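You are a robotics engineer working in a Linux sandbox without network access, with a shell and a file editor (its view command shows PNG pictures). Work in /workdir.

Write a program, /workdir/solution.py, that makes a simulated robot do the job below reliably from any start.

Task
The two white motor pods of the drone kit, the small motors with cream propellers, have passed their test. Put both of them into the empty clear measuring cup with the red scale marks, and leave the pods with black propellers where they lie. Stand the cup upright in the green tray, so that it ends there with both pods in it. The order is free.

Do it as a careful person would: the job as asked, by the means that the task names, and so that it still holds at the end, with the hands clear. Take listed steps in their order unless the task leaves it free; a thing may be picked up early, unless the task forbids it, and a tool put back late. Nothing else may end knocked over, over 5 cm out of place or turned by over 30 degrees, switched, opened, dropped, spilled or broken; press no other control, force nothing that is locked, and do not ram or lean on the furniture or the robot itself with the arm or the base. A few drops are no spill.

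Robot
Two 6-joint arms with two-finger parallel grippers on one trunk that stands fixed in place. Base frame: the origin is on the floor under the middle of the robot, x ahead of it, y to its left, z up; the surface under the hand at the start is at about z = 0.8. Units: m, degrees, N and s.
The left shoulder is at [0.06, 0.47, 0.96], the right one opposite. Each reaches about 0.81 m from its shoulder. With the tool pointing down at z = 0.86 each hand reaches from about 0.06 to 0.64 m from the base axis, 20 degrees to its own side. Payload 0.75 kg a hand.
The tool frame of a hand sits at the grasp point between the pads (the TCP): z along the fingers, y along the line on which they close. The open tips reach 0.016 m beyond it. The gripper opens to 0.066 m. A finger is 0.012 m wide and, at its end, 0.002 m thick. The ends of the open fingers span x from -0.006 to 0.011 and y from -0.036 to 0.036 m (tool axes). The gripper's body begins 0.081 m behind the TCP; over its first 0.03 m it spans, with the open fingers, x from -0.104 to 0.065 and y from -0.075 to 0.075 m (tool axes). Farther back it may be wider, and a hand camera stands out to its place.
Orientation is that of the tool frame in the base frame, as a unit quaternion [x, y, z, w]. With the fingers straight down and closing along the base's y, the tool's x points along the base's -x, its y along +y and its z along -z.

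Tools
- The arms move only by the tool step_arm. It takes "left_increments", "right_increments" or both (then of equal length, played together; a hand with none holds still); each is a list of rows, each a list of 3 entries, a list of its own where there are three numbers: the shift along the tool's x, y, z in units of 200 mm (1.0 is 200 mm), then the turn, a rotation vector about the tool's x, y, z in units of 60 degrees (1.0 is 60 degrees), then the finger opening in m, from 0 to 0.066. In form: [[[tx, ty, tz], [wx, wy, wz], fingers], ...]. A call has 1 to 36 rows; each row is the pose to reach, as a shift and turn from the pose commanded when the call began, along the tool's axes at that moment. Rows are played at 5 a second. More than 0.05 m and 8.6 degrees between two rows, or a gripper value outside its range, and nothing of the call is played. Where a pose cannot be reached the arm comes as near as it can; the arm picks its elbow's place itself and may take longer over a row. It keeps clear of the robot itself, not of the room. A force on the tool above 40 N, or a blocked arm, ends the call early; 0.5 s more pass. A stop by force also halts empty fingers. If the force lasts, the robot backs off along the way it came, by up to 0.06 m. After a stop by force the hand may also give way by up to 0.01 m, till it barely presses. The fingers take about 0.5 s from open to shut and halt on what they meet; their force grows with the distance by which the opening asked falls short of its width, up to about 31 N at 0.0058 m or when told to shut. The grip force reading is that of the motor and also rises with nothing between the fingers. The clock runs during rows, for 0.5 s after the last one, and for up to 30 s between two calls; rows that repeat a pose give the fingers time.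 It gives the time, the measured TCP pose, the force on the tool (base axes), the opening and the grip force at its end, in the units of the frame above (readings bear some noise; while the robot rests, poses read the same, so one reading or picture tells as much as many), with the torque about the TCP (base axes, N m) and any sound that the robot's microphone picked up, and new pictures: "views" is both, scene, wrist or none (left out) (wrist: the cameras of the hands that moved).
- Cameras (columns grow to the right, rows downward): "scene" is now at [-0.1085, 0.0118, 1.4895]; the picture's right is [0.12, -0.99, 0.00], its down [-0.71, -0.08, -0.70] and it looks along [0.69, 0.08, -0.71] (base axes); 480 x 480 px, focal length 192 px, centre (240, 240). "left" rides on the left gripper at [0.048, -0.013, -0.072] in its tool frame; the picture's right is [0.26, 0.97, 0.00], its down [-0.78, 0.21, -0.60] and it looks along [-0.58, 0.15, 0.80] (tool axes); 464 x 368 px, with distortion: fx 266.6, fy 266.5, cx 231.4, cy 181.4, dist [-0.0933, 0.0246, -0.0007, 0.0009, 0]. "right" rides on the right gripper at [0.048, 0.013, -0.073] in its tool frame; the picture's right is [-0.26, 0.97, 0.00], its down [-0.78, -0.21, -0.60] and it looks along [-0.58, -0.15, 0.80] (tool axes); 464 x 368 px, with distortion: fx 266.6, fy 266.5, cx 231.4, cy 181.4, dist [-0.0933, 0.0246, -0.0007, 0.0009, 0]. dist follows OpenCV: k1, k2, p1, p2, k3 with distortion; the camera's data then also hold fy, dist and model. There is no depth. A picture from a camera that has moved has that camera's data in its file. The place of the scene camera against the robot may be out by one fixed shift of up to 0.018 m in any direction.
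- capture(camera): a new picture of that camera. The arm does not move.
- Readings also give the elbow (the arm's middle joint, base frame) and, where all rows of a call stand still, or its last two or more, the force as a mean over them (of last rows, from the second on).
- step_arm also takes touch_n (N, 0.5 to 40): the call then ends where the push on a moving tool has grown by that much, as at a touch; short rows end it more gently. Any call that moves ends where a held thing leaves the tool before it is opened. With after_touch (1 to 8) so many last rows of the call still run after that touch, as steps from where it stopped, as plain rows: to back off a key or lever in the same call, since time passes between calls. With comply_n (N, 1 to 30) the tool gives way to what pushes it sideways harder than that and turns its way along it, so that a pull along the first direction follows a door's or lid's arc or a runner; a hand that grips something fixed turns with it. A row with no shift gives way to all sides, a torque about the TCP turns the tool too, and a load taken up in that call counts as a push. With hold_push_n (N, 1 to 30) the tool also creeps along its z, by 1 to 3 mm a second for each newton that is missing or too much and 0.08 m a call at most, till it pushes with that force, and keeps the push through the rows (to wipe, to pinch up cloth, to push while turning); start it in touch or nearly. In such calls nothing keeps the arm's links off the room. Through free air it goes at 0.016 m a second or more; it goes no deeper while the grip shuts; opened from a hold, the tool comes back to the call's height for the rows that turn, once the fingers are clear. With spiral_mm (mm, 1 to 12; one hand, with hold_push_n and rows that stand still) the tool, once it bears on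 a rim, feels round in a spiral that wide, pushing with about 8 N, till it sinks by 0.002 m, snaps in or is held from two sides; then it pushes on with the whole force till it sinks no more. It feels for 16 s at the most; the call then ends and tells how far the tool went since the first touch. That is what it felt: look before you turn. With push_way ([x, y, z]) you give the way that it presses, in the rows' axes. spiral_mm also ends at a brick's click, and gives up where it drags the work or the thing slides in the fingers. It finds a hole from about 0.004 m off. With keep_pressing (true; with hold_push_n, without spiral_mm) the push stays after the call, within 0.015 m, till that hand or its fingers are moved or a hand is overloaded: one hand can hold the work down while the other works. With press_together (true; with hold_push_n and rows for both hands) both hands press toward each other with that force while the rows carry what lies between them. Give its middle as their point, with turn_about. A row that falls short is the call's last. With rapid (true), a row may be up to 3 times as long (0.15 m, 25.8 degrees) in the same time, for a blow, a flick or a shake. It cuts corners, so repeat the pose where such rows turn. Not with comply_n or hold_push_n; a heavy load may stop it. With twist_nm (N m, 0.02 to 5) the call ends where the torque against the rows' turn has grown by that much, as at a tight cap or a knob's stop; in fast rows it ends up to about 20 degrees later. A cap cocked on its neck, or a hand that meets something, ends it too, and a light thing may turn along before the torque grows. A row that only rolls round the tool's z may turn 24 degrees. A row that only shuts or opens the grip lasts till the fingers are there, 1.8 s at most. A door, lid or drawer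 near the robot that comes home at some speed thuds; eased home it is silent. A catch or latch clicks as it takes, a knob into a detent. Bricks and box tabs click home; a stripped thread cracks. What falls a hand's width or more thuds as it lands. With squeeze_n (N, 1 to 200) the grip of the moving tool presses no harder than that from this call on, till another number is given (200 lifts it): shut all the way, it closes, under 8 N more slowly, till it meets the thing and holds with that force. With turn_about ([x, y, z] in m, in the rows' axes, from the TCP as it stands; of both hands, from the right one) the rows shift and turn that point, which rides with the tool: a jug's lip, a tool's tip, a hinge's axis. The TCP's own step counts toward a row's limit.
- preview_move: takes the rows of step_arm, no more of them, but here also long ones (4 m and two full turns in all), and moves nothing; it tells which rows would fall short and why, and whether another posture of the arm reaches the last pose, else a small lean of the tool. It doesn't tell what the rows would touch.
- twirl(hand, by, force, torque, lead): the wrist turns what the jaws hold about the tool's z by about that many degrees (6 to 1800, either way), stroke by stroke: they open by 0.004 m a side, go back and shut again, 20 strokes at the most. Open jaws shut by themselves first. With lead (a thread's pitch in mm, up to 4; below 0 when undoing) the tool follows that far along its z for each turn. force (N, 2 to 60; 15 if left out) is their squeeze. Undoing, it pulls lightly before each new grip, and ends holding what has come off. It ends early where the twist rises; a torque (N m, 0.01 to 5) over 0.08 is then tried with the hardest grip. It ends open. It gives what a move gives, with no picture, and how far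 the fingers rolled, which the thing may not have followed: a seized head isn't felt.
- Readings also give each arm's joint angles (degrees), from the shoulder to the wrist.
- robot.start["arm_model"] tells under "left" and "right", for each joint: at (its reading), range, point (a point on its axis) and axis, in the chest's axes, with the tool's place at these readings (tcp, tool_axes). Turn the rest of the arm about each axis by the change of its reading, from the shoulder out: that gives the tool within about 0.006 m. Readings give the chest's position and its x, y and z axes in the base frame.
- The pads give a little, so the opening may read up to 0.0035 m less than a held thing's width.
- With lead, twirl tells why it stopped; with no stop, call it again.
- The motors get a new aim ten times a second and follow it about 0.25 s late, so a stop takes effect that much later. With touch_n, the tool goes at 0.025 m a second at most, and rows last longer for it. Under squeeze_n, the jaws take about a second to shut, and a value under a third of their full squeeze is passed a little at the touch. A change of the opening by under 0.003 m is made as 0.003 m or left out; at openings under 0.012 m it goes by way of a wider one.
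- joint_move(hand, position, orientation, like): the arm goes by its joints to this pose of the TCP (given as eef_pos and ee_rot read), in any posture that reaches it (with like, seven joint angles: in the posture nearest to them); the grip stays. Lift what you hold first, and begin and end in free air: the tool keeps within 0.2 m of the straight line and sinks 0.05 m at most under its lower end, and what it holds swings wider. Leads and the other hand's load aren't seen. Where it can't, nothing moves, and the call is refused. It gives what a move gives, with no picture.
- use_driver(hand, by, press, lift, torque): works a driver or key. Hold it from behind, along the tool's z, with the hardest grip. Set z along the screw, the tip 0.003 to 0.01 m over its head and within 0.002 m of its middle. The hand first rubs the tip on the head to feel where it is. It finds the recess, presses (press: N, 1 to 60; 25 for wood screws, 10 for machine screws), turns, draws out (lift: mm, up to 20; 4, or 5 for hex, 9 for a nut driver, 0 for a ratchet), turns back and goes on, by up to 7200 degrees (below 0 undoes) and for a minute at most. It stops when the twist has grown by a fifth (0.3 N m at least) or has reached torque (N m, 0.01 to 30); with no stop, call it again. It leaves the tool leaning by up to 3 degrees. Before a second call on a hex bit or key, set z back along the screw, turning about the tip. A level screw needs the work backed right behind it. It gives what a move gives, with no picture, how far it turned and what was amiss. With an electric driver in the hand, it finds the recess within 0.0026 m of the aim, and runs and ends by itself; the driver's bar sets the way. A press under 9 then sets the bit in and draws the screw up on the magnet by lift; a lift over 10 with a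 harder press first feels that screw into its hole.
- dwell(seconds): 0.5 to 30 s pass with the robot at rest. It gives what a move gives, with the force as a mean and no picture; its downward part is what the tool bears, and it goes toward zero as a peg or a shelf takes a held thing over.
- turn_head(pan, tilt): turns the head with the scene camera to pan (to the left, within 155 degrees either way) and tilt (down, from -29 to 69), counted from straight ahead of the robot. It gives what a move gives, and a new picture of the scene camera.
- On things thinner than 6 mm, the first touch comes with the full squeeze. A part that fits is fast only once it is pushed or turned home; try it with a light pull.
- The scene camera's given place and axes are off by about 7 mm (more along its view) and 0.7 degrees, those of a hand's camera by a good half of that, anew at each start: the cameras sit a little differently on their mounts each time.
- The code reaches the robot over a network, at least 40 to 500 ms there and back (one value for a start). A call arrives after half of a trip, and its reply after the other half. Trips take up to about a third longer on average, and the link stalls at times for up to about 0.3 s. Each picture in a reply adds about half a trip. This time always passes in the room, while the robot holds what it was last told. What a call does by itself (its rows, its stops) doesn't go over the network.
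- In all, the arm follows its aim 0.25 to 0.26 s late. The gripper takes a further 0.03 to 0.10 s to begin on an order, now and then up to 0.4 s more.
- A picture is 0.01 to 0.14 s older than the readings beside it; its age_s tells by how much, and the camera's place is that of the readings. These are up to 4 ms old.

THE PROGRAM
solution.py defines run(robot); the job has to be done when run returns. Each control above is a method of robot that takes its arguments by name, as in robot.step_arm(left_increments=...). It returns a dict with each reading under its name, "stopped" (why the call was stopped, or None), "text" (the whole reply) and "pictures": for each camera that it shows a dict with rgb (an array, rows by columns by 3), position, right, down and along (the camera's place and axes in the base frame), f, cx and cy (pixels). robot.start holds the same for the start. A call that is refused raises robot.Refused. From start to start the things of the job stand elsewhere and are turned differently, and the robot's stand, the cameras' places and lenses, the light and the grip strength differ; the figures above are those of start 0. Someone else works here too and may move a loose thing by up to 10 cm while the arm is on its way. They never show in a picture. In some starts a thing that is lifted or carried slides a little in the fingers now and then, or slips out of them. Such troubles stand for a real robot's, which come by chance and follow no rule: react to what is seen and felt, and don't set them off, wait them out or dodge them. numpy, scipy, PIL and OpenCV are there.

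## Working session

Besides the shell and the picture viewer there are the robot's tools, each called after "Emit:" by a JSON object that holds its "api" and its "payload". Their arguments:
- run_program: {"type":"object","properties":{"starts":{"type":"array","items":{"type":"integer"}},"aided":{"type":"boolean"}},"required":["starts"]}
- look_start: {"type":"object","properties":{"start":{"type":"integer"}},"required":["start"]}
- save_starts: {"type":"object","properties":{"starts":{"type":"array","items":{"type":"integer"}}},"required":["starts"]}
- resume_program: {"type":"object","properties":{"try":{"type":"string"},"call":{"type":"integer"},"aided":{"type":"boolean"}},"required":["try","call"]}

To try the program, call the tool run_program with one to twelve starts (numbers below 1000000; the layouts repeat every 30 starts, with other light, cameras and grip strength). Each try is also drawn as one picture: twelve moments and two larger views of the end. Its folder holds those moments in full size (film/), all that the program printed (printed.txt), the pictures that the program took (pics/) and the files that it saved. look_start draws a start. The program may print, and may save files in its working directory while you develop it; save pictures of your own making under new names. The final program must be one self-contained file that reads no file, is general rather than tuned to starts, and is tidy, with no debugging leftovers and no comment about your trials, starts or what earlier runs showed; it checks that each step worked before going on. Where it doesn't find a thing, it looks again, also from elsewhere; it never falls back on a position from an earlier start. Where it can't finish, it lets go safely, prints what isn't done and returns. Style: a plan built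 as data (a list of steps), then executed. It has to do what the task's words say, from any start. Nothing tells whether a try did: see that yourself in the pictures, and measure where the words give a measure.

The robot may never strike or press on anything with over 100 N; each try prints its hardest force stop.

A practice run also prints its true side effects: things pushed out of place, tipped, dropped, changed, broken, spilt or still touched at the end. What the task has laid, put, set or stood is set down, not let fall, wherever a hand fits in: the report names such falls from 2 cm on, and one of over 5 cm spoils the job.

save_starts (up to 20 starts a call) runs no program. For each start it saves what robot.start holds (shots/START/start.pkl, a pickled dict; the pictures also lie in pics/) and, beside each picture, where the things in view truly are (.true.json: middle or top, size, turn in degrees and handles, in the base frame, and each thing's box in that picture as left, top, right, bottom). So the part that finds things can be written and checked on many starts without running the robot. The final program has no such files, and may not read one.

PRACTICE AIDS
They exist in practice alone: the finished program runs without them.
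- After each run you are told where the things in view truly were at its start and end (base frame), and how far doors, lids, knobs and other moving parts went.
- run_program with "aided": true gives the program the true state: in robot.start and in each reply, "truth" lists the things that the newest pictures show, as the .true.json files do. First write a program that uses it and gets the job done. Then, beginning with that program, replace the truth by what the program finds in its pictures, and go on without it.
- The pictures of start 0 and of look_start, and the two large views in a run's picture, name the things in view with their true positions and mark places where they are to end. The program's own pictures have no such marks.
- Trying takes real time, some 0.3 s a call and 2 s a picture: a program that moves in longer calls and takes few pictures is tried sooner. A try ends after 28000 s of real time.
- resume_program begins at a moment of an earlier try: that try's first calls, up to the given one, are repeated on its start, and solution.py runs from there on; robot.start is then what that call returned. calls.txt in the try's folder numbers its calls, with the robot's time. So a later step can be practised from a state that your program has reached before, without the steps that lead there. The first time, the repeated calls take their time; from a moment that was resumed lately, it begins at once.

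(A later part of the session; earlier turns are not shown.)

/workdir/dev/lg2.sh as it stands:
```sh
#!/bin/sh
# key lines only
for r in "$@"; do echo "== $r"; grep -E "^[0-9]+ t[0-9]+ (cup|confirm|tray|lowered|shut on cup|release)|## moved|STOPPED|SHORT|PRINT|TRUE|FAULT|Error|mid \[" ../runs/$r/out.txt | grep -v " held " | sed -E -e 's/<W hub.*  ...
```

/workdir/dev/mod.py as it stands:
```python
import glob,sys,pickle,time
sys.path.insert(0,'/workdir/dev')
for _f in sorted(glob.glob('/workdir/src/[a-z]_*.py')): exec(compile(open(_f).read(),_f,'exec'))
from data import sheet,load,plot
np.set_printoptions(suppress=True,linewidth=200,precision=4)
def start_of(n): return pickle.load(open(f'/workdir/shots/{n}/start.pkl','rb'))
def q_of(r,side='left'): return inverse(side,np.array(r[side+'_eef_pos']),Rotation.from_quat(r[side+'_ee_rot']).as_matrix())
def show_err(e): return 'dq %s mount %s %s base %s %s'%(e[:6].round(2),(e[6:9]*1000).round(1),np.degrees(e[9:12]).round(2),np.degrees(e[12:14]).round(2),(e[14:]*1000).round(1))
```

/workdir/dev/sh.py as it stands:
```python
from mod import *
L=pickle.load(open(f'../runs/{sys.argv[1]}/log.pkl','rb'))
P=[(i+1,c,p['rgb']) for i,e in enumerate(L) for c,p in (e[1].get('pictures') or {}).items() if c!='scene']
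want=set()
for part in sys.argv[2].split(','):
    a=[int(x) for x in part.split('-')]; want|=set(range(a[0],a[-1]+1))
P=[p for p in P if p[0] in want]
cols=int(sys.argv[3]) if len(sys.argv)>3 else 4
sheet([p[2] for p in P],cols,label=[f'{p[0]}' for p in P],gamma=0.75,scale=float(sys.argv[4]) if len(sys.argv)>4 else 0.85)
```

Emit:
{"api": "run_program", "payload": {"starts": [75,88,63,64,69,71,85], "aided": true}}

```text
start 75: the program ran to its end; ended at 498 s after 213 calls; force stops 0; side effects: none; picture: runs/032_start75/film.png
truly, at the start (base frame, m): white clockwise motor pod middle [0.654, 0.119, 0.82], turned 2.0 degrees; measuring cup middle [0.397, -0.015, 0.84], turned -100.0 degrees; white clockwise motor pod middle [0.578, 0.052, 0.816], turned -63.0 degrees; green pass tray top [0.356, -0.193, 0.803], turned -28.0 degrees; pass tray middle [0.356, -0.193, 0.811], turned -28.0 degrees; torn arm card middle [0.515, 0.678, 0.801], turned -96.0 degrees; arm card middle [0.532, -0.074, 0.801], turned -88.0 degrees; throttle dial middle [0.6, -0.27, 0.852], turned to 0.0 degrees (shut 0.0, open 120.0); remote throttle middle [0.642, 0.602, 0.836], slid to 0.0 (shut 0.0, open 0.036); flight cell middle [0.518, -0.396, 0.804], turned -7.0 degrees; remote power key middle [0.643, 0.548, 0.831], slid to -0.0 (shut 0.0, open 0.002); thrust stand middle [0.63, -0.23, 0.846], turned -90.0 degrees; zip bag middle [0.508, 0.068, 0.803], its own corners [[0.462, 0.1, 0.804], [0.458, 0.042, 0.805], [0.552, 0.036, 0.802], [0.556, 0.094, 0.805]], 100% lying open; charging lead middle [0.507, 0.07, 0.801]; reject tray middle [0.64, 0.85, 0.811], turned -90.0 degrees; pair key middle [0.643, 0.518, 0.831], slid to -0.0 (shut 0.0, open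 0.002)
truly, at the end (base frame, m): white clockwise motor pod middle [0.359, -0.199, 0.874], turned -159.0 degrees; measuring cup middle [0.359, -0.198, 0.844], turned -100.0 degrees; white clockwise motor pod middle [0.354, -0.194, 0.865], turned -127.0 degrees; green pass tray top [0.356, -0.193, 0.803], turned -28.0 degrees; flight hub middle [0.55, 0.4, 0.809], turned -90.0 degrees; guide cover middle [0.56, 0.191, 0.803], turned to -0.0 degrees (shut 0.0, open 178.0); arm card middle [0.597, 0.192, 0.804], turned -180.0 degrees; arm card middle [0.591, 0.181, 0.806], turned 180.0 degrees; arm card middle [0.497, 0.184, 0.804], turned 177.0 degrees; mixing pot middle [0.7, 0.25, 0.82], turned -90.0 degrees; flight cell middle [0.51, -0.452, 0.804], turned 6.0 degrees; flight cell middle [0.518, -0.396, 0.804], turned -7.0 degrees; black anticlockwise motor pod middle [0.589, 0.116, 0.821], turned 87.0 degrees; charger mode slider middle [0.602, -0.416, 0.838], slid to 0.0 (shut 0.0, open 0.032); flight cell middle [0.518, -0.508, 0.804], turned 19.0 degrees; charger start key middle [0.603, -0.486, 0.833], slid to -0.0 (shut 0.0, open 0.002)
truly, parts that move: throttle dial turns from 0 (shut) to 120 (open) degrees: 0 at the start, 0 to 0 on the way, 0 at the end; remote throttle slides from 0 (shut) to 36 (open) mm: 0 at the start, 0 to 0 on the way, 0 at the end; remote power key slides from 0 (shut) to 2 (open) mm: -0 at the start, -0 to -0 on the way, -0 at the end; pair key slides from 0 (shut) to 2 (open) mm: -0 at the start, -0 to -0 on the way, -0 at the end; charger mode slider slides from 0 (shut) to 32 (open) mm: 0 at the start, 0 to 0 on the way, 0 at the end; guide cover turns from 0 (shut) to 178 (open) degrees: -0 at the start, -0 to -0 on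 the way, -0 at the end; propeller turns from 0 (shut) to 360 (open) degrees: 1.3 at the start, -1.3 to 21.3 on the way, -1.3 at the end; hub power key slides from 0 (shut) to 2 (open) mm: -0 at the start, -0 to -0 on the way, -0 at the end
Both white pods are in the cup, and the cup stands in the tray.

start 88: the program ran to its end; ended at 530 s after 201 calls; force stops 0; side effects: none; picture: runs/032_start88/film.png
truly, at the start (base frame, m): white clockwise motor pod middle [0.654, 0.069, 0.82], turned 2.0 degrees; measuring cup middle [0.418, -0.019, 0.84], turned 11.0 degrees; white clockwise motor pod middle [0.578, 0.002, 0.816], turned -63.0 degrees; green pass tray top [0.314, -0.17, 0.803], turned 178.0 degrees; pass tray middle [0.314, -0.17, 0.811], turned 178.0 degrees; arm card middle [0.497, 0.134, 0.804], turned 177.0 degrees; arm card middle [0.532, -0.124, 0.801], turned -88.0 degrees; micro plug middle [0.478, 0.006, 0.802], turned -93.0 degrees; zip bag middle [0.508, 0.018, 0.803], its own corners [[0.462, 0.05, 0.804], [0.458, -0.008, 0.805], [0.552, -0.014, 0.802], [0.556, 0.044, 0.805]], 100% lying open; charging lead middle [0.507, 0.02, 0.801]; USB plug middle [0.518, 0.024, 0.803], turned -124.0 degrees; guide cover middle [0.56, 0.141, 0.803], turned to -0.0 degrees (shut 0.0, open 178.0); build guide middle [0.56, 0.141, 0.802], turned -86.0 degrees; throttle dial middle [0.6, -0.32, 0.852], turned to 0.0 degrees (shut 0.0, open 120.0); black anticlockwise motor pod middle [0.589, 0.066, 0.821], turned 87.0 degrees; propeller middle [0.586, 0.023, 0.821], turned to 0.0 degrees (shut 0.0, open 360.0)
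truly, at the end (base frame, m): white clockwise motor pod middle [0.314, -0.172, 0.875], turned -148.0 degrees; measuring cup middle [0.313, -0.172, 0.844], turned 11.0 degrees; white clockwise motor pod middle [0.306, -0.169, 0.866], turned -118.0 degrees; green pass tray top [0.314, -0.17, 0.803], turned 178.0 degrees; flight hub middle [0.55, 0.35, 0.809], turned -90.0 degrees; guide cover middle [0.56, 0.141, 0.803], turned to -0.0 degrees (shut 0.0, open 178.0); arm card middle [0.597, 0.142, 0.804], turned -180.0 degrees; mixing pot middle [0.7, 0.2, 0.82], turned -90.0 degrees; flight cell middle [0.518, -0.446, 0.804], turned -7.0 degrees; arm card middle [0.591, 0.131, 0.806], turned 180.0 degrees; charger mode slider middle [0.602, -0.466, 0.838], slid to 0.0 (shut 0.0, open 0.032); arm card middle [0.497, 0.134, 0.804], turned 177.0 degrees; flight cell middle [0.51, -0.502, 0.804], turned 6.0 degrees; throttle dial middle [0.6, -0.32, 0.852], turned to 0.0 degrees (shut 0.0, open 120.0); charger start key middle [0.603, -0.536, 0.833], slid to -0.0 (shut 0.0, open 0.002); flight cell middle [0.518, -0.558, 0.804], turned 19.0 degrees
truly, parts that move: guide cover turns from 0 (shut) to 178 (open) degrees: -0 at the start, -0 to -0 on the way, -0 at the end; throttle dial turns from 0 (shut) to 120 (open) degrees: 0 at the start, 0 to 0 on the way, 0 at the end; propeller turns from 0 (shut) to 360 (open) degrees: 0 at the start, 0 to 20 on the way, 0 at the end; charger start key slides from 0 (shut) to 2 (open) mm: -0 at the start, -0 to -0 on the way, -0 at the end; thrust stand switch turns from 0 (shut) to 24 (open) degrees: 0 at the start, 0 to 0 on the way, 0 at the end; hub power key slides from 0 (shut) to 2 (open) mm: -0 at the start, -0 to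 -0 on the way, -0 at the end; test key slides from 0 (shut) to 2 (open) mm: -0 at the start, -0 to -0 on the way, -0 at the end; charger mode slider slides from 0 (shut) to 32 (open) mm: 0 at the start, 0 to 0 on the way, 0 at the end
Both white pods are in the cup, and the cup stands in the tray.

start 63: the program ran to its end; ended at 527 s after 215 calls; force stops 0; side effects: none; picture: runs/032_start63/film.png
truly, at the start (base frame, m): white clockwise motor pod middle [0.654, 0.169, 0.82], turned 2.0 degrees; measuring cup middle [0.241, 0.231, 0.84], turned 80.0 degrees; white clockwise motor pod middle [0.578, 0.102, 0.816], turned -63.0 degrees; green pass tray top [0.403, -0.12, 0.803], turned 46.0 degrees; pass tray middle [0.403, -0.12, 0.811], turned 46.0 degrees; arm card middle [0.532, -0.025, 0.801], turned -88.0 degrees; zip bag middle [0.508, 0.118, 0.803], its own corners [[0.462, 0.15, 0.804], [0.458, 0.092, 0.805], [0.552, 0.086, 0.802], [0.556, 0.144, 0.805]], 100% lying open; charging lead middle [0.507, 0.12, 0.801]; arm card middle [0.497, 0.234, 0.804], turned 177.0 degrees; propeller middle [0.586, 0.123, 0.821], turned to 0.0 degrees (shut 0.0, open 360.0); drone canopy middle [0.618, 0.061, 0.809], turned -90.0 degrees; hub power key middle [0.523, 0.423, 0.806], slid to -0.0 (shut 0.0, open 0.002); black anticlockwise motor pod middle [0.589, 0.166, 0.821], turned 87.0 degrees; guide cover middle [0.56, 0.24, 0.803], turned to -0.0 degrees (shut 0.0, open 178.0); build guide middle [0.56, 0.24, 0.802], turned -86.0 degrees; throttle dial middle [0.6, -0.22, 0.852], turned to 0.0 degrees (shut 0.0, open 120.0)
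truly, at the end (base frame, m): white clockwise motor pod middle [0.403, -0.122, 0.876], turned -147.0 degrees; measuring cup middle [0.402, -0.121, 0.844], turned 89.0 degrees; white clockwise motor pod middle [0.399, -0.121, 0.866], turned -122.0 degrees; green pass tray top [0.403, -0.12, 0.803], turned 46.0 degrees; guide cover middle [0.56, 0.24, 0.803], turned to -0.0 degrees (shut 0.0, open 178.0); arm card middle [0.591, 0.231, 0.806], turned 180.0 degrees; arm card middle [0.497, 0.234, 0.804], turned 177.0 degrees; charger start key middle [0.603, -0.436, 0.833], slid to -0.0 (shut 0.0, open 0.002); charger mode slider middle [0.602, -0.366, 0.838], slid to 0.0 (shut 0.0, open 0.032); mixing pot middle [0.7, 0.3, 0.82], turned -90.0 degrees; cell charger middle [0.64, -0.4, 0.817], turned -90.0 degrees; flight hub middle [0.55, 0.45, 0.809], turned -90.0 degrees; flight cell middle [0.518, -0.458, 0.804], turned 19.0 degrees; flight cell middle [0.51, -0.402, 0.804], turned 6.0 degrees; flight cell middle [0.518, -0.346, 0.804], turned -7.0 degrees; zip bag middle [0.508, 0.118, 0.803], its own corners [[0.462, 0.15, 0.804], [0.458, 0.092, 0.805], [0.552, 0.086, 0.804], [0.556, 0.144, 0.805]], 100% lying open
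truly, parts that move: propeller turns from 0 (shut) to 360 (open) degrees: 0 at the start, 0 to 15 on the way, 0.1 at the end; hub power key slides from 0 (shut) to 2 (open) mm: -0 at the start, -0 to -0 on the way, -0 at the end; guide cover turns from 0 (shut) to 178 (open) degrees: -0 at the start, -0 to -0 on the way, -0 at the end; throttle dial turns from 0 (shut) to 120 (open) degrees: 0 at the start, 0 to 0 on the way, 0 at the end; charger start key slides from 0 (shut) to 2 (open) mm: -0 at the start, -0 to -0 on the way, -0 at the end; bottom third parts cabinet drawer slides from 0 (shut) to 125 (open) mm: 0 at the start, 0 to 0 on the way, 0 at the end; bottom right parts cabinet drawer slides from 0 (shut) to 125 (open) mm: 0 at the start, 0 to 0 on the way, 0 at the end; bench scale tare button slides from 0 (shut) to 2 (open) mm: -0 at the start, -0 to -0 on the way, -0 at the end
Both white pods are in the cup, and the cup stands in the tray.

start 64: the program ran to its end; ended at 565 s after 232 calls; force stops 0; side effects: none; picture: runs/032_start64/film.png
truly, at the start (base frame, m): white clockwise motor pod middle [0.704, 0.119, 0.82], turned 2.0 degrees; measuring cup middle [0.409, 0.111, 0.84], turned 132.0 degrees; white clockwise motor pod middle [0.628, 0.052, 0.816], turned -63.0 degrees; green pass tray top [0.319, -0.179, 0.803], turned 36.0 degrees; pass tray middle [0.319, -0.179, 0.811], turned 36.0 degrees; micro plug middle [0.528, 0.056, 0.802], turned -93.0 degrees; arm card middle [0.547, 0.184, 0.804], turned 177.0 degrees; zip bag middle [0.558, 0.068, 0.803], its own corners [[0.512, 0.1, 0.804], [0.508, 0.042, 0.805], [0.602, 0.036, 0.802], [0.606, 0.094, 0.805]], 100% lying open; charging lead middle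 [0.557, 0.07, 0.801]; arm card middle [0.582, -0.075, 0.801], turned -88.0 degrees; USB plug middle [0.568, 0.074, 0.803], turned -124.0 degrees; guide cover middle [0.61, 0.19, 0.803], turned to -0.0 degrees (shut 0.0, open 178.0); build guide middle [0.61, 0.19, 0.802], turned -86.0 degrees
truly, at the end (base frame, m): white clockwise motor pod middle [0.326, -0.174, 0.876], turned -174.0 degrees; measuring cup middle [0.322, -0.181, 0.844], turned 135.0 degrees; white clockwise motor pod middle [0.318, -0.182, 0.866], turned -100.0 degrees; green pass tray top [0.319, -0.179, 0.803], turned 36.0 degrees; arm card middle [0.547, 0.184, 0.804], turned 177.0 degrees; flight hub middle [0.6, 0.4, 0.809], turned -90.0 degrees; guide cover middle [0.61, 0.19, 0.803], turned to -0.0 degrees (shut 0.0, open 178.0); build guide middle [0.61, 0.19, 0.802], turned -87.0 degrees; arm card middle [0.647, 0.192, 0.804], turned -180.0 degrees; arm card middle [0.641, 0.181, 0.806], turned 180.0 degrees; flight cell middle [0.56, -0.452, 0.804], turned 6.0 degrees; flight cell middle [0.568, -0.396, 0.804], turned -7.0 degrees; charger mode slider middle [0.652, -0.416, 0.838], slid to 0.0 (shut 0.0, open 0.032); flight cell middle [0.568, -0.508, 0.804], turned 19.0 degrees; charger start key middle [0.653, -0.486, 0.833], slid to -0.0 (shut 0.0, open 0.002); black anticlockwise motor pod middle [0.639, 0.116, 0.821], turned 87.0 degrees
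truly, parts that move: guide cover turns from 0 (shut) to 178 (open) degrees: -0 at the start, -0 to -0 on the way, -0 at the end; throttle dial turns from 0 (shut) to 120 (open) degrees: 0 at the start, 0 to 0 on the way, 0 at the end; thrust stand switch turns from 0 (shut) to 24 (open) degrees: 0 at the start, 0 to 0 on the way, 0 at the end; propeller turns from 0 (shut) to 360 (open) degrees: 1.3 at the start, 0 to 6.3 on the way, 3.3 at the end; hub power key slides from 0 (shut) to 2 (open) mm: -0 at the start, -0 to -0 on the way, -0 at the end; charger mode slider slides from 0 (shut) to 32 (open) mm: 0 at the start, 0 to 0 on the way, 0 at the end; propeller turns from 0 (shut) to 360 (open) degrees: 0 at the start, 0 to 0.2 on the way, 0.2 at the end; propeller turns from 0 (shut) to 360 (open) degrees: 1.3 at the start, 1.3 to 1.3 on the way, 1.3 at the end
Both white pods are in the cup, and the cup stands in the tray.

start 69: the program ran to its end; ended at 769 s after 322 calls; force stops 0; side effects: none; picture: runs/032_start69/film.png
truly, at the start (base frame, m): white clockwise motor pod middle [0.654, 0.169, 0.82], turned 2.0 degrees; measuring cup middle [0.395, 0.281, 0.84], turned -121.0 degrees; green pass tray top [0.347, -0.142, 0.803], turned 100.0 degrees; pass tray middle [0.347, -0.142, 0.811], turned 100.0 degrees; arm card middle [0.497, 0.234, 0.804], turned 177.0 degrees; arm card middle [0.532, -0.025, 0.801], turned -88.0 degrees; micro plug middle [0.478, 0.106, 0.802], turned -93.0 degrees; zip bag middle [0.508, 0.118, 0.803], its own corners [[0.462, 0.15, 0.804], [0.458, 0.092, 0.805], [0.552, 0.086, 0.802], [0.556, 0.144, 0.805]], 100% lying open; charging lead middle [0.507, 0.12, 0.801]; hub power key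 middle [0.523, 0.423, 0.806], slid to -0.0 (shut 0.0, open 0.002); guide cover middle [0.56, 0.24, 0.803], turned to -0.0 degrees (shut 0.0, open 178.0); build guide middle [0.56, 0.24, 0.802], turned -86.0 degrees; parts list middle [0.565, 0.239, 0.8], its own corners [[0.487, 0.287, 0.8], [0.494, 0.18, 0.8], [0.644, 0.19, 0.8], [0.636, 0.298, 0.8]], 100% lying open; arm card middle [0.591, 0.231, 0.806], turned 180.0 degrees; throttle dial middle [0.6, -0.22, 0.852], turned to 0.0 degrees (shut 0.0, open 120.0); arm card middle [0.597, 0.242, 0.804], turned -180.0 degrees
truly, at the end (base frame, m): white clockwise motor pod middle [0.333, -0.135, 0.875], turned -94.0 degrees; measuring cup middle [0.345, -0.142, 0.844], turned -124.0 degrees; white clockwise motor pod middle [0.351, -0.143, 0.866], turned -118.0 degrees; green pass tray top [0.347, -0.142, 0.803], turned 100.0 degrees; guide cover middle [0.56, 0.24, 0.803], turned to -0.0 degrees (shut 0.0, open 178.0); build guide middle [0.56, 0.24, 0.802], turned -87.0 degrees; arm card middle [0.591, 0.231, 0.806], turned 180.0 degrees; arm card middle [0.597, 0.242, 0.804], turned -180.0 degrees; arm card middle [0.497, 0.234, 0.804], turned 177.0 degrees; charger start key middle [0.603, -0.436, 0.833], slid to -0.0 (shut 0.0, open 0.002); charger mode slider middle [0.602, -0.366, 0.838], slid to 0.0 (shut 0.0, open 0.032); flight cell middle [0.518, -0.458, 0.804], turned 19.0 degrees; flight cell middle [0.51, -0.402, 0.804], turned 6.0 degrees; mixing pot middle [0.7, 0.3, 0.82], turned -90.0 degrees; flight cell middle [0.51, -0.514, 0.804], turned 32.0 degrees; flight cell middle [0.518, -0.346, 0.804], turned -7.0 degrees
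truly, parts that move: hub power key slides from 0 (shut) to 2 (open) mm: -0 at the start, -0 to -0 on the way, -0 at the end; guide cover turns from 0 (shut) to 178 (open) degrees: -0 at the start, -0 to -0 on the way, -0 at the end; throttle dial turns from 0 (shut) to 120 (open) degrees: 0 at the start, 0 to 0 on the way, 0 at the end; bench scale tare button slides from 0 (shut) to 2 (open) mm: -0 at the start, -0 to -0 on the way, -0 at the end; propeller turns from 0 (shut) to 360 (open) degrees: 1.3 at the start, 0 to 22.4 on the way, 0.2 at the end; propeller turns from 0 (shut) to 360 (open) degrees: 1.3 at the start, 1.3 to 1.3 on the way, 1.3 at the end; propeller turns from 0 (shut) to 360 (open) degrees: 0 at the start, 0 to 0 on the way, 0 at the end; charger mode slider slides from 0 (shut) to 32 (open) mm: 0 at the start, 0 to 0 on the way, 0 at the end
Trying to take hold of the cup: the cup may have been moved.
Trying to take hold of the cup: the cup may have been moved.
Trying to find the cup and see what is in it: the cup has been moved.
Trying to stand the cup in the tray: the tray may have been moved.
Trying to bring it over the cup: the cup may have been moved.
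Both white pods are in the cup, and the cup stands in the tray.

start 71: the program ran to its end; ended at 587 s after 222 calls; force stops 1, the hardest at 40 N; side effects: none; picture: runs/032_start71/film.png
truly, at the start (base frame, m): white clockwise motor pod middle [0.654, 0.069, 0.82], turned 2.0 degrees; measuring cup middle [0.227, 0.045, 0.84], turned 178.0 degrees; white clockwise motor pod middle [0.578, 0.002, 0.816], turned -63.0 degrees; green pass tray top [0.388, -0.19, 0.803], turned -97.0 degrees; pass tray middle [0.388, -0.19, 0.811], turned -97.0 degrees; arm card middle [0.532, -0.124, 0.801], turned -88.0 degrees; micro plug middle [0.478, 0.006, 0.802], turned -93.0 degrees; arm card middle [0.497, 0.134, 0.804], turned 177.0 degrees; zip bag middle [0.508, 0.018, 0.803], its own corners [[0.462, 0.05, 0.804], [0.458, -0.008, 0.805], [0.552, -0.014, 0.802], [0.556, 0.044, 0.805]], 100% lying open; charging lead middle [0.507, 0.02, 0.801]; USB plug middle [0.518, 0.024, 0.803], turned -124.0 degrees; throttle dial middle [0.6, -0.32, 0.852], turned to 0.0 degrees (shut 0.0, open 120.0); guide cover middle [0.56, 0.141, 0.803], turned to -0.0 degrees (shut 0.0, open 178.0); build guide middle [0.56, 0.141, 0.802], turned -86.0 degrees; propeller middle [0.586, 0.023, 0.821], turned to 0.0 degrees (shut 0.0, open 360.0); black anticlockwise motor pod middle [0.589, 0.066, 0.821], turned 87.0 degrees
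truly, at the end (base frame, m): white clockwise motor pod middle [0.392, -0.188, 0.875], turned -157.0 degrees; measuring cup middle [0.39, -0.194, 0.844], turned -161.0 degrees; white clockwise motor pod middle [0.385, -0.191, 0.865], turned -104.0 degrees; green pass tray top [0.388, -0.19, 0.803], turned -97.0 degrees; flight hub middle [0.55, 0.35, 0.809], turned -90.0 degrees; flight cell middle [0.518, -0.446, 0.804], turned -7.0 degrees; charger mode slider middle [0.602, -0.466, 0.838], slid to 0.0 (shut 0.0, open 0.032); guide cover middle [0.56, 0.141, 0.803], turned to -0.0 degrees (shut 0.0, open 178.0); build guide middle [0.56, 0.141, 0.802], turned -86.0 degrees; flight cell middle [0.51, -0.502, 0.804], turned 6.0 degrees; arm card middle [0.597, 0.142, 0.804], turned -180.0 degrees; mixing pot middle [0.7, 0.2, 0.82], turned -90.0 degrees; arm card middle [0.591, 0.131, 0.806], turned 180.0 degrees; arm card middle [0.497, 0.134, 0.804], turned 177.0 degrees; throttle dial middle [0.6, -0.32, 0.852], turned to 0.0 degrees (shut 0.0, open 120.0); charger start key middle [0.603, -0.536, 0.833], slid to -0.0 (shut 0.0, open 0.002)
truly, parts that move: throttle dial turns from 0 (shut) to 120 (open) degrees: 0 at the start, 0 to 0 on the way, 0 at the end; guide cover turns from 0 (shut) to 178 (open) degrees: -0 at the start, -0 to -0 on the way, -0 at the end; propeller turns from 0 (shut) to 360 (open) degrees: 0 at the start, -7.6 to 12.4 on the way, -7.6 at the end; thrust stand switch turns from 0 (shut) to 24 (open) degrees: 0 at the start, 0 to 0 on the way, 0 at the end; test key slides from 0 (shut) to 2 (open) mm: -0 at the start, -0 to -0 on the way, -0 at the end; charger mode slider slides from 0 (shut) to 32 (open) mm: 0 at the start, 0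 to 0 on the way, 0 at the end; hub power key slides from 0 (shut) to 2 (open) mm: -0 at the start, -0 to -0 on the way, -0 at the end; propeller turns from 0 (shut) to 360 (open) degrees: 0 at the start, 0 to 0.7 on the way, 0.7 at the end
Both white pods are in the cup, and the cup stands in the tray.

start 85: the program ran to its end; ended at 467 s after 215 calls; force stops 0; side effects: none; picture: runs/032_start85/film.png
truly, at the start (base frame, m): white clockwise motor pod middle [0.654, 0.119, 0.82], turned 2.0 degrees; measuring cup middle [0.301, 0.2, 0.84], turned -101.0 degrees; white clockwise motor pod middle [0.578, 0.052, 0.816], turned -63.0 degrees; green pass tray top [0.31, -0.197, 0.803], turned 133.0 degrees; pass tray middle [0.31, -0.197, 0.811], turned 133.0 degrees; arm card middle [0.497, 0.184, 0.804], turned 177.0 degrees; zip bag middle [0.508, 0.068, 0.803], its own corners [[0.462, 0.1, 0.804], [0.458, 0.042, 0.805], [0.552, 0.036, 0.802], [0.556, 0.094, 0.805]], 100% lying open; charging lead middle [0.507, 0.07, 0.801]; USB plug middle [0.518, 0.074, 0.803], turned -124.0 degrees; arm card middle [0.532, -0.074, 0.801], turned -88.0 degrees; guide cover middle [0.56, 0.191, 0.803], turned to -0.0 degrees (shut 0.0, open 178.0); build guide middle [0.56, 0.191, 0.802], turned -86.0 degrees; black anticlockwise motor pod middle [0.589, 0.116, 0.821], turned 87.0 degrees; propeller middle [0.586, 0.073, 0.821], turned to 0.0 degrees (shut 0.0, open 360.0); arm card middle [0.591, 0.181, 0.806], turned 180.0 degrees; arm card middle [0.597, 0.192, 0.804], turned -180.0 degrees
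truly, at the end (base frame, m): white clockwise motor pod middle [0.31, -0.201, 0.875], turned -153.0 degrees; measuring cup middle [0.309, -0.202, 0.844], turned -105.0 degrees; white clockwise motor pod middle [0.306, -0.197, 0.865], turned -126.0 degrees; green pass tray top [0.31, -0.197, 0.803], turned 133.0 degrees; charger mode slider middle [0.602, -0.416, 0.838], slid to 0.0 (shut 0.0, open 0.032); charger start key middle [0.603, -0.486, 0.833], slid to -0.0 (shut 0.0, open 0.002); guide cover middle [0.56, 0.191, 0.803], turned to -0.0 degrees (shut 0.0, open 178.0); flight hub middle [0.55, 0.4, 0.809], turned -90.0 degrees; arm card middle [0.597, 0.192, 0.804], turned -180.0 degrees; arm card middle [0.591, 0.181, 0.806], turned 180.0 degrees; arm card middle [0.497, 0.184, 0.804], turned 177.0 degrees; flight cell middle [0.51, -0.452, 0.804], turned 6.0 degrees; flight cell middle [0.518, -0.396, 0.804], turned -7.0 degrees; mixing pot middle [0.7, 0.25, 0.82], turned -90.0 degrees; cell charger middle [0.64, -0.45, 0.817], turned -90.0 degrees; flight cell middle [0.518, -0.508, 0.804], turned 19.0 degrees
truly, parts that move: guide cover turns from 0 (shut) to 178 (open) degrees: -0 at the start, -0 to -0 on the way, -0 at the end; propeller turns from 0 (shut) to 360 (open) degrees: 0 at the start, -2.6 to 5.4 on the way, -0.5 at the end; throttle dial turns from 0 (shut) to 120 (open) degrees: 0 at the start, 0 to 0 on the way, 0 at the end; thrust stand switch turns from 0 (shut) to 24 (open) degrees: 0 at the start, 0 to 0 on the way, 0 at the end; hub power key slides from 0 (shut) to 2 (open) mm: -0 at the start, -0 to -0 on the way, -0 at the end; charger mode slider slides from 0 (shut) to 32 (open) mm: 0 at the start, 0 to 0 on the way, 0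 at the end; propeller turns from 0 (shut) to 360 (open) degrees: 0 at the start, 0 to 0 on the way, 0 at the end; propeller turns from 0 (shut) to 360 (open) degrees: 1.3 at the start, 1.3 to 1.3 on the way, 1.3 at the end
Trying to put it into the cup: the cup may have been moved.
Trying to put it into the cup: the pod has slid in the fingers.
Both white pods are in the cup, and the cup stands in the tray.
```

```bash
cd /workdir/dev; ./lg2.sh 032_start75 032_start88 032_start69 032_start71 032_start85
```

```text
== 032_start75
32 cup [ 0.381 -0.023 0.8 ] 0.722 l 0.687|41 tray [ 0.338 -0.203 0.8 ] 150 0.822|46 cf 0.993 2|54 cf 0.781 1|57 shut on cup 0.052 24.6| T 0 []| MV58 [0.398, -0.015, 0.876] 1| MV59 [0.379, -0.086, 0.876] 0| MV60 [0.356, -0.194, 0.877] 1|61 tray below 0.861| MV62 [0.354, -0.195, 0.844] 1|63 lowered 0.001 sunk 0|78 cup [ 0.336 -0.205 0.803 ] 0.523 l 0.516|87 tray [ 0.338 -0.203 0.8 ] 150 0.816| T 0 []|124 cf 0.870 2|128 cf 0.902 1|135 cf 0.798 1|138 release pod 0.00 [-6 3 66.]| T 0 [[-7, 3, 65]]| MV140 [0.359, -0.198, 0.844] 0|153 cup [ 0.340 -0.206 0.803 ] 0.38 l 0.470|153 cup by pods [ 0.340 -0.206 0.803 ] 0.381 | pod 0.61 [ 1 2 63.]| pod 0.61 [-3 3 63.]| T 0 [[-3, 4, 61]]|162 tray [ 0.338 -0.203 0.8 ] 150 0.762| T 0 [[-3, 4, 61]]|182 cf 0.850 2|187 cf 0.916 1|193 cf 0.913 1|195 release pod 0.00 [ 1 -2 80.]| T 0 [[-1, -1, 78], [-3, 4, 61]]|211 cup [ 0.341 -0.206 0.803 ] 0.345 l 0.423|211 cup by pods [ 0.341 -0.206 0.803 ] 0.346 | pod 0.49 [-5 4 63.]| pod 0.50 [-6 3 63.]| pod 0.54 [ 3 -3 71.]| T 0 [[0, -1, 70], [-5, 4, 61]]|PRINT Both white pods are in the cup, and the cup stands in the tray.|
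== 032_start88
32 cup [ 0.413 -0.016 0.8 ] 0.697 l 0.637|40 tray [ 0.309 -0.169 0.8 ] 0 0.870|45 cf 0.948 2|53 cf 0.772 1|60 shut on cup 0.052 23| T 1 []| MV61 [0.422, -0.02, 0.878] 1| MV62 [0.375, -0.08, 0.878] 1| MV63 [0.314, -0.169, 0.879] 1|64 tray below 0.808| MV65 [0.313, -0.172, 0.85] 1| MV66 [0.313, -0.171, 0.844] 1|66 lowered -1.512e-05 sunk 0|80 cup [ 0.309 -0.170 0.803 ] 0.475 l 0.468|88 tray [ 0.309 -0.169 0.8 ] 0 0.859| T 0 []|124 cf 0.784 2|128 cf 0.844 1|136 cf 0.890 1|137 release pod 0.00 [-7 0 67.]| T 0 [[-5, 1, 66]]|151 cup [ 0.310 -0.169 0.803 ] 0.382 l 0.414|151 cup by pods [ 0.310 -0.169 0.803 ] 0.383 | pod 0.65 [-9 2 64.]| pod 0.65 [-9 2 64.]| T 0 [[-8, 2, 62]]| T 0 [[-8, 2, 62]]|171 cf 0.861 2|175 cf 1 1|183 cf 0.911 1|184 release pod 0.00 [ 3 -3 77.]| T 0 [[2, -2, 76], [-8, 2, 62]]|199 cup [ 0.309 -0.170 0.803 ] 0.291 l 0.389|199 cup by pods [ 0.308 -0.170 0.803 ] 0.291 | pod 0.53 [-8 2 63.]| pod 0.53 [ 3 -1 71.]| pod 0.53 [-7 3 63.]| pod 0.53 [ 5 -1 71.]| T 0 [[1, 0, 71], [-7, 3, 62]]|PRINT Both white pods are in the cup, and the cup stands in the tray.|
== 032_start69
34 cup [0.401 0.270 0.8 ] 0.643 l 0.531|42 tray [ 0.346 -0.152 0.8 ] 99 0.850|47 cf 0.713 2| MV49 [0.414, 0.23, 0.84] 0|53 cf 0.467 1|!! take hold of the cup: the cup may have been moved.|56 cf 0.254 2|!! take hold of the cup: the cup may have been moved.|68 cup [0.419 0.219 0.8 ] 0.598 l 0.661|!! find the cup and see what is in it: the cup has been moved.|80 cup [0.419 0.219 0.8 ] 0.617 l 0.510|88 tray [ 0.346 -0.152 0.8 ] 99 0.848|92 cf 0.752 2|97 cf 0.783 1|104 shut on cup 0.052 22.4| T 0 []| MV105 [0.417, 0.231, 0.878] 1| MV106 [0.372, -0.012, 0.879] 1| MV107 [0.367, -0.036, 0.878] 1| MV108 [0.347, -0.142, 0.879] 1|109 tray below 0.567| MV110 [0.392, 0.101, 0.881] 3| MV111 [0.396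, 0.124, 0.88] 3| MV112 [0.414, 0.232, 0.882] 3| MV113 [0.412, 0.234, 0.848] 4| MV114 [0.415, 0.233, 0.841] 3|114 lowered -0.001 sunk 0|!! stand the cup in the tray: the tray may have been moved.|129 cup [0.419 0.223 0.8 ] 0.599 l 0.627|136 tray [ 0.346 -0.152 0.8 ] 99 0.849|140 cf 0.761 2|147 cf 0.814 1|150 shut on cup 0.052 22.1| T 0 []| MV151 [0.414, 0.236, 0.878] 1| MV152 [0.37, -0.008, 0.882] 1| MV153 [0.366, -0.032, 0.882] 1| MV154 [0.347, -0.14, 0.88] 1|155 tray below 0.625| MV156 [0.347, -0.143, 0.855] 1| MV157 [0.345, -0.142, 0.845] 1|157 lowered -0.001 sunk 0|171 cup [ 0.344 -0.151 0.803 ] 0.550 l 0.505|178 tray [ 0.346 -0.152 0.8 ] 99 0.843| T 0 []|237 cf 0.592 2|!! bring it over the cup: the cup may have been moved.|247 cup [ 0.344 -0.151 0.803 ] 0.475 l 0.461|250 cf 0.573 2|254 cf 0.917 1|258 cf 0.833 1|259 release pod 0.00 [ 2 -1 67.]| T 0 [[5, -1, 67]]|274 cup [ 0.344 -0.151 0.803 ] 0.474 l 0.433|274 cup by pods [ 0.344 -0.151 0.803 ] 0.471 | pod 0.54 [ 5 0 65.]| pod 0.54 [ 5 0 66.]| T 0 [[6, 1, 64]]| T 0 []|292 cf 0.712 2|296 cf 0.932 1|304 cf 0.772 1|305 release pod 0.00 [-12 9 77.]| T 0 [[-13, 7, 78], [6, 1, 64]]|320 cup [ 0.344 -0.151 0.803 ] 0.371 l 0.366|320 cup by pods [ 0.344 -0.151 0.803 ] 0.369 | pod 0.47 [ 5 -2 63.]| pod 0.34 [-10 9 71.]| pod 0.47 [ 5 -2 63.]| pod 0.35 [-10 8 71.]| T 0 [[-12, 7, 71], [6, -1, 62]]|PRINT Both white pods are in the cup, and the cup stands in the tray.|
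== 032_start71
33 cup [0.227 0.042 0.8 ] 0.651 l 0.551|42 tray [ 0.385 -0.196 0.8 ] 84 0.842|46 cf 0.838 2|50 cf 0.759 1|54 shut on cup 0.052 24.8| T 0 []| MV55 [0.227, 0.045, 0.877] 0| MV56 [0.327, -0.1, 0.882] 0| MV57 [0.387, -0.189, 0.88] 1|58 tray below 0.746| MV59 [0.387, -0.188, 0.845] 1| MV60 [0.389, -0.193, 0.844] 0|60 lowered 0.000 sunk 0|76 cup [ 0.387 -0.198 0.803 ] 0.379 l 0.497|85 tray [ 0.385 -0.197 0.8 ] 84 0.823| T 0 []|141 cf 0.729 2|145 cf 0.829 1|153 cf 0.801 1|156 release pod 0.00 [-7 -0 67.]| T 0 [[-5, 0, 66]]|172 cup [ 0.387 -0.197 0.803 ] 0.275 l 0.206|172 cup by pods [ 0.387 -0.198 0.803 ] 0.275 | pod 0.63 [-9 1 64.]| pod 0.63 [-10 0 64.]| T 0 [[-8, 1, 62]]| T 0 [[-8, 1, 62]]|STOP187|190 cf 0.723 2|194 cf 0.805 1|202 cf 0.873 1|205 release pod 0.00 [ 3 2 74.]| T 0 [[1, 5, 74], [-5, 3, 61]]|220 cup [ 0.388 -0.198 0.803 ] 0.280 l 0.357|220 cup by pods [ 0.388 -0.198 0.803 ] 0.280 | pod 0.58 [-6 1 63.]| pod 0.45 [ 5 4 72.]| pod 0.58 [-7 1 62.]| pod 0.45 [ 3 4 72.]| T 0 [[2, 6, 71], [-5, 3, 61]]|PRINT Both white pods are in the cup, and the cup stands in the tray.|
== 032_start85
32 cup [0.304 0.202 0.8 ] 0.734 l 0.691|40 tray [ 0.316 -0.195 0.8 ] 135 0.838|43 cf 1 2|47 cf 0.812 1|53 shut on cup 0.052 26.4| T 0 []| MV54 [0.301, 0.201, 0.879] 0| MV55 [0.307, -0.04, 0.879] 0| MV56 [0.307, -0.087, 0.88] 0| MV57 [0.31, -0.196, 0.879] 0|58 tray below 0.988| MV59 [0.309, -0.195, 0.844] 1| MV60 [0.31, -0.201, 0.844] 0|60 lowered 0.001 sunk 0|75 cup [ 0.315 -0.197 0.803 ] 0.485 l 0.539|83 tray [ 0.316 -0.195 0.8 ] 135 0.838| T 0 []|120 cf 0.817 2|124 cf 0.649 1|!! put it into the cup: the cup may have been moved.|129 cf 0.837 2|134 cf 0.669 1|142 cf 0.637 1|!! put it into the cup: the pod has slid in the fingers.|144 cf 0.912 1|149 cf 0.721 1|152 release pod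 0.00 [-6 4 65.]| T 0 [[-2, 2, 65]]|168 cup [ 0.315 -0.198 0.803 ] 0.444 l 0.409|168 cup by pods [ 0.315 -0.198 0.803 ] 0.443 | pod 0.64 [-4 3 63.]| pod 0.64 [-3 3 63.]| T 0 [[-3, 5, 61]]| T 0 [[-3, 5, 61]]|185 cf 0.812 2|189 cf 1 1|197 cf 0.977 1|199 release pod 0.00 [ 2 -1 77.]| T 0 [[-1, 3, 76], [-2, 5, 61]]|213 cup [ 0.314 -0.197 0.803 ] 0.371 l 0.402|213 cup by pods [ 0.314 -0.197 0.803 ] 0.371 | pod 0.52 [-4 4 63.]| pod 0.45 [ 3 -0 72.]| pod 0.52 [-3 3 63.]| pod 0.45 [ 4 -1 72.]| T 0 [[1, 1, 71], [-3, 5, 61]]|PRINT Both white pods are in the cup, and the cup stands in the tray.|
```

View /workdir/runs/032_start69/film.png

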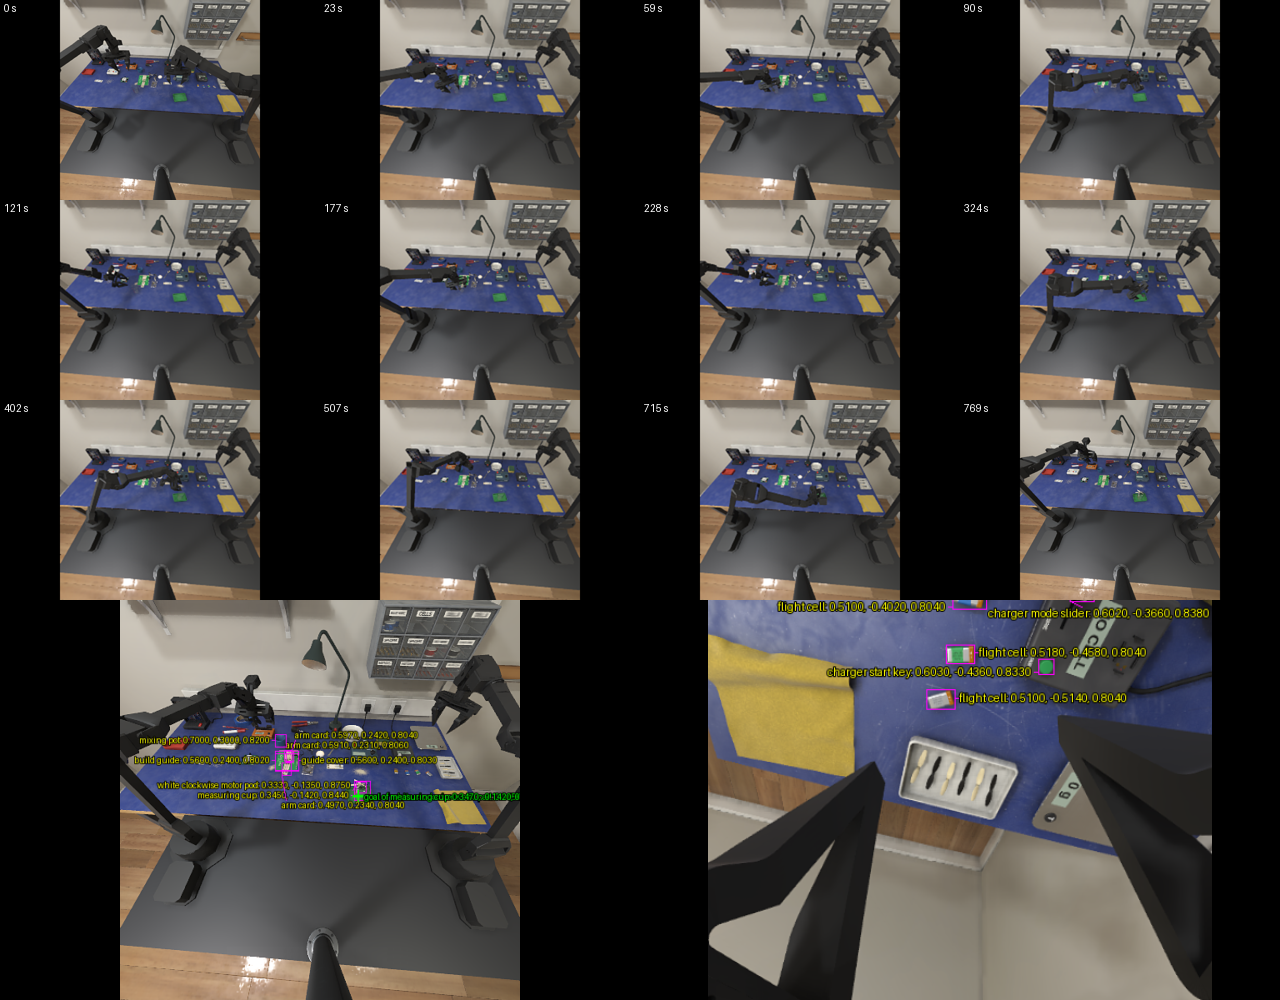

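```bash
cd /workdir/dev; python sh.py 032_start69 308,311,314,317,320 3 1.0; ls ../runs/032_start69/pics | tail -8
```

```text
361_left.json
361_left.png
364_left.json
364_left.png
367_left.json
367_left.png
369_left.json
369_left.png
```

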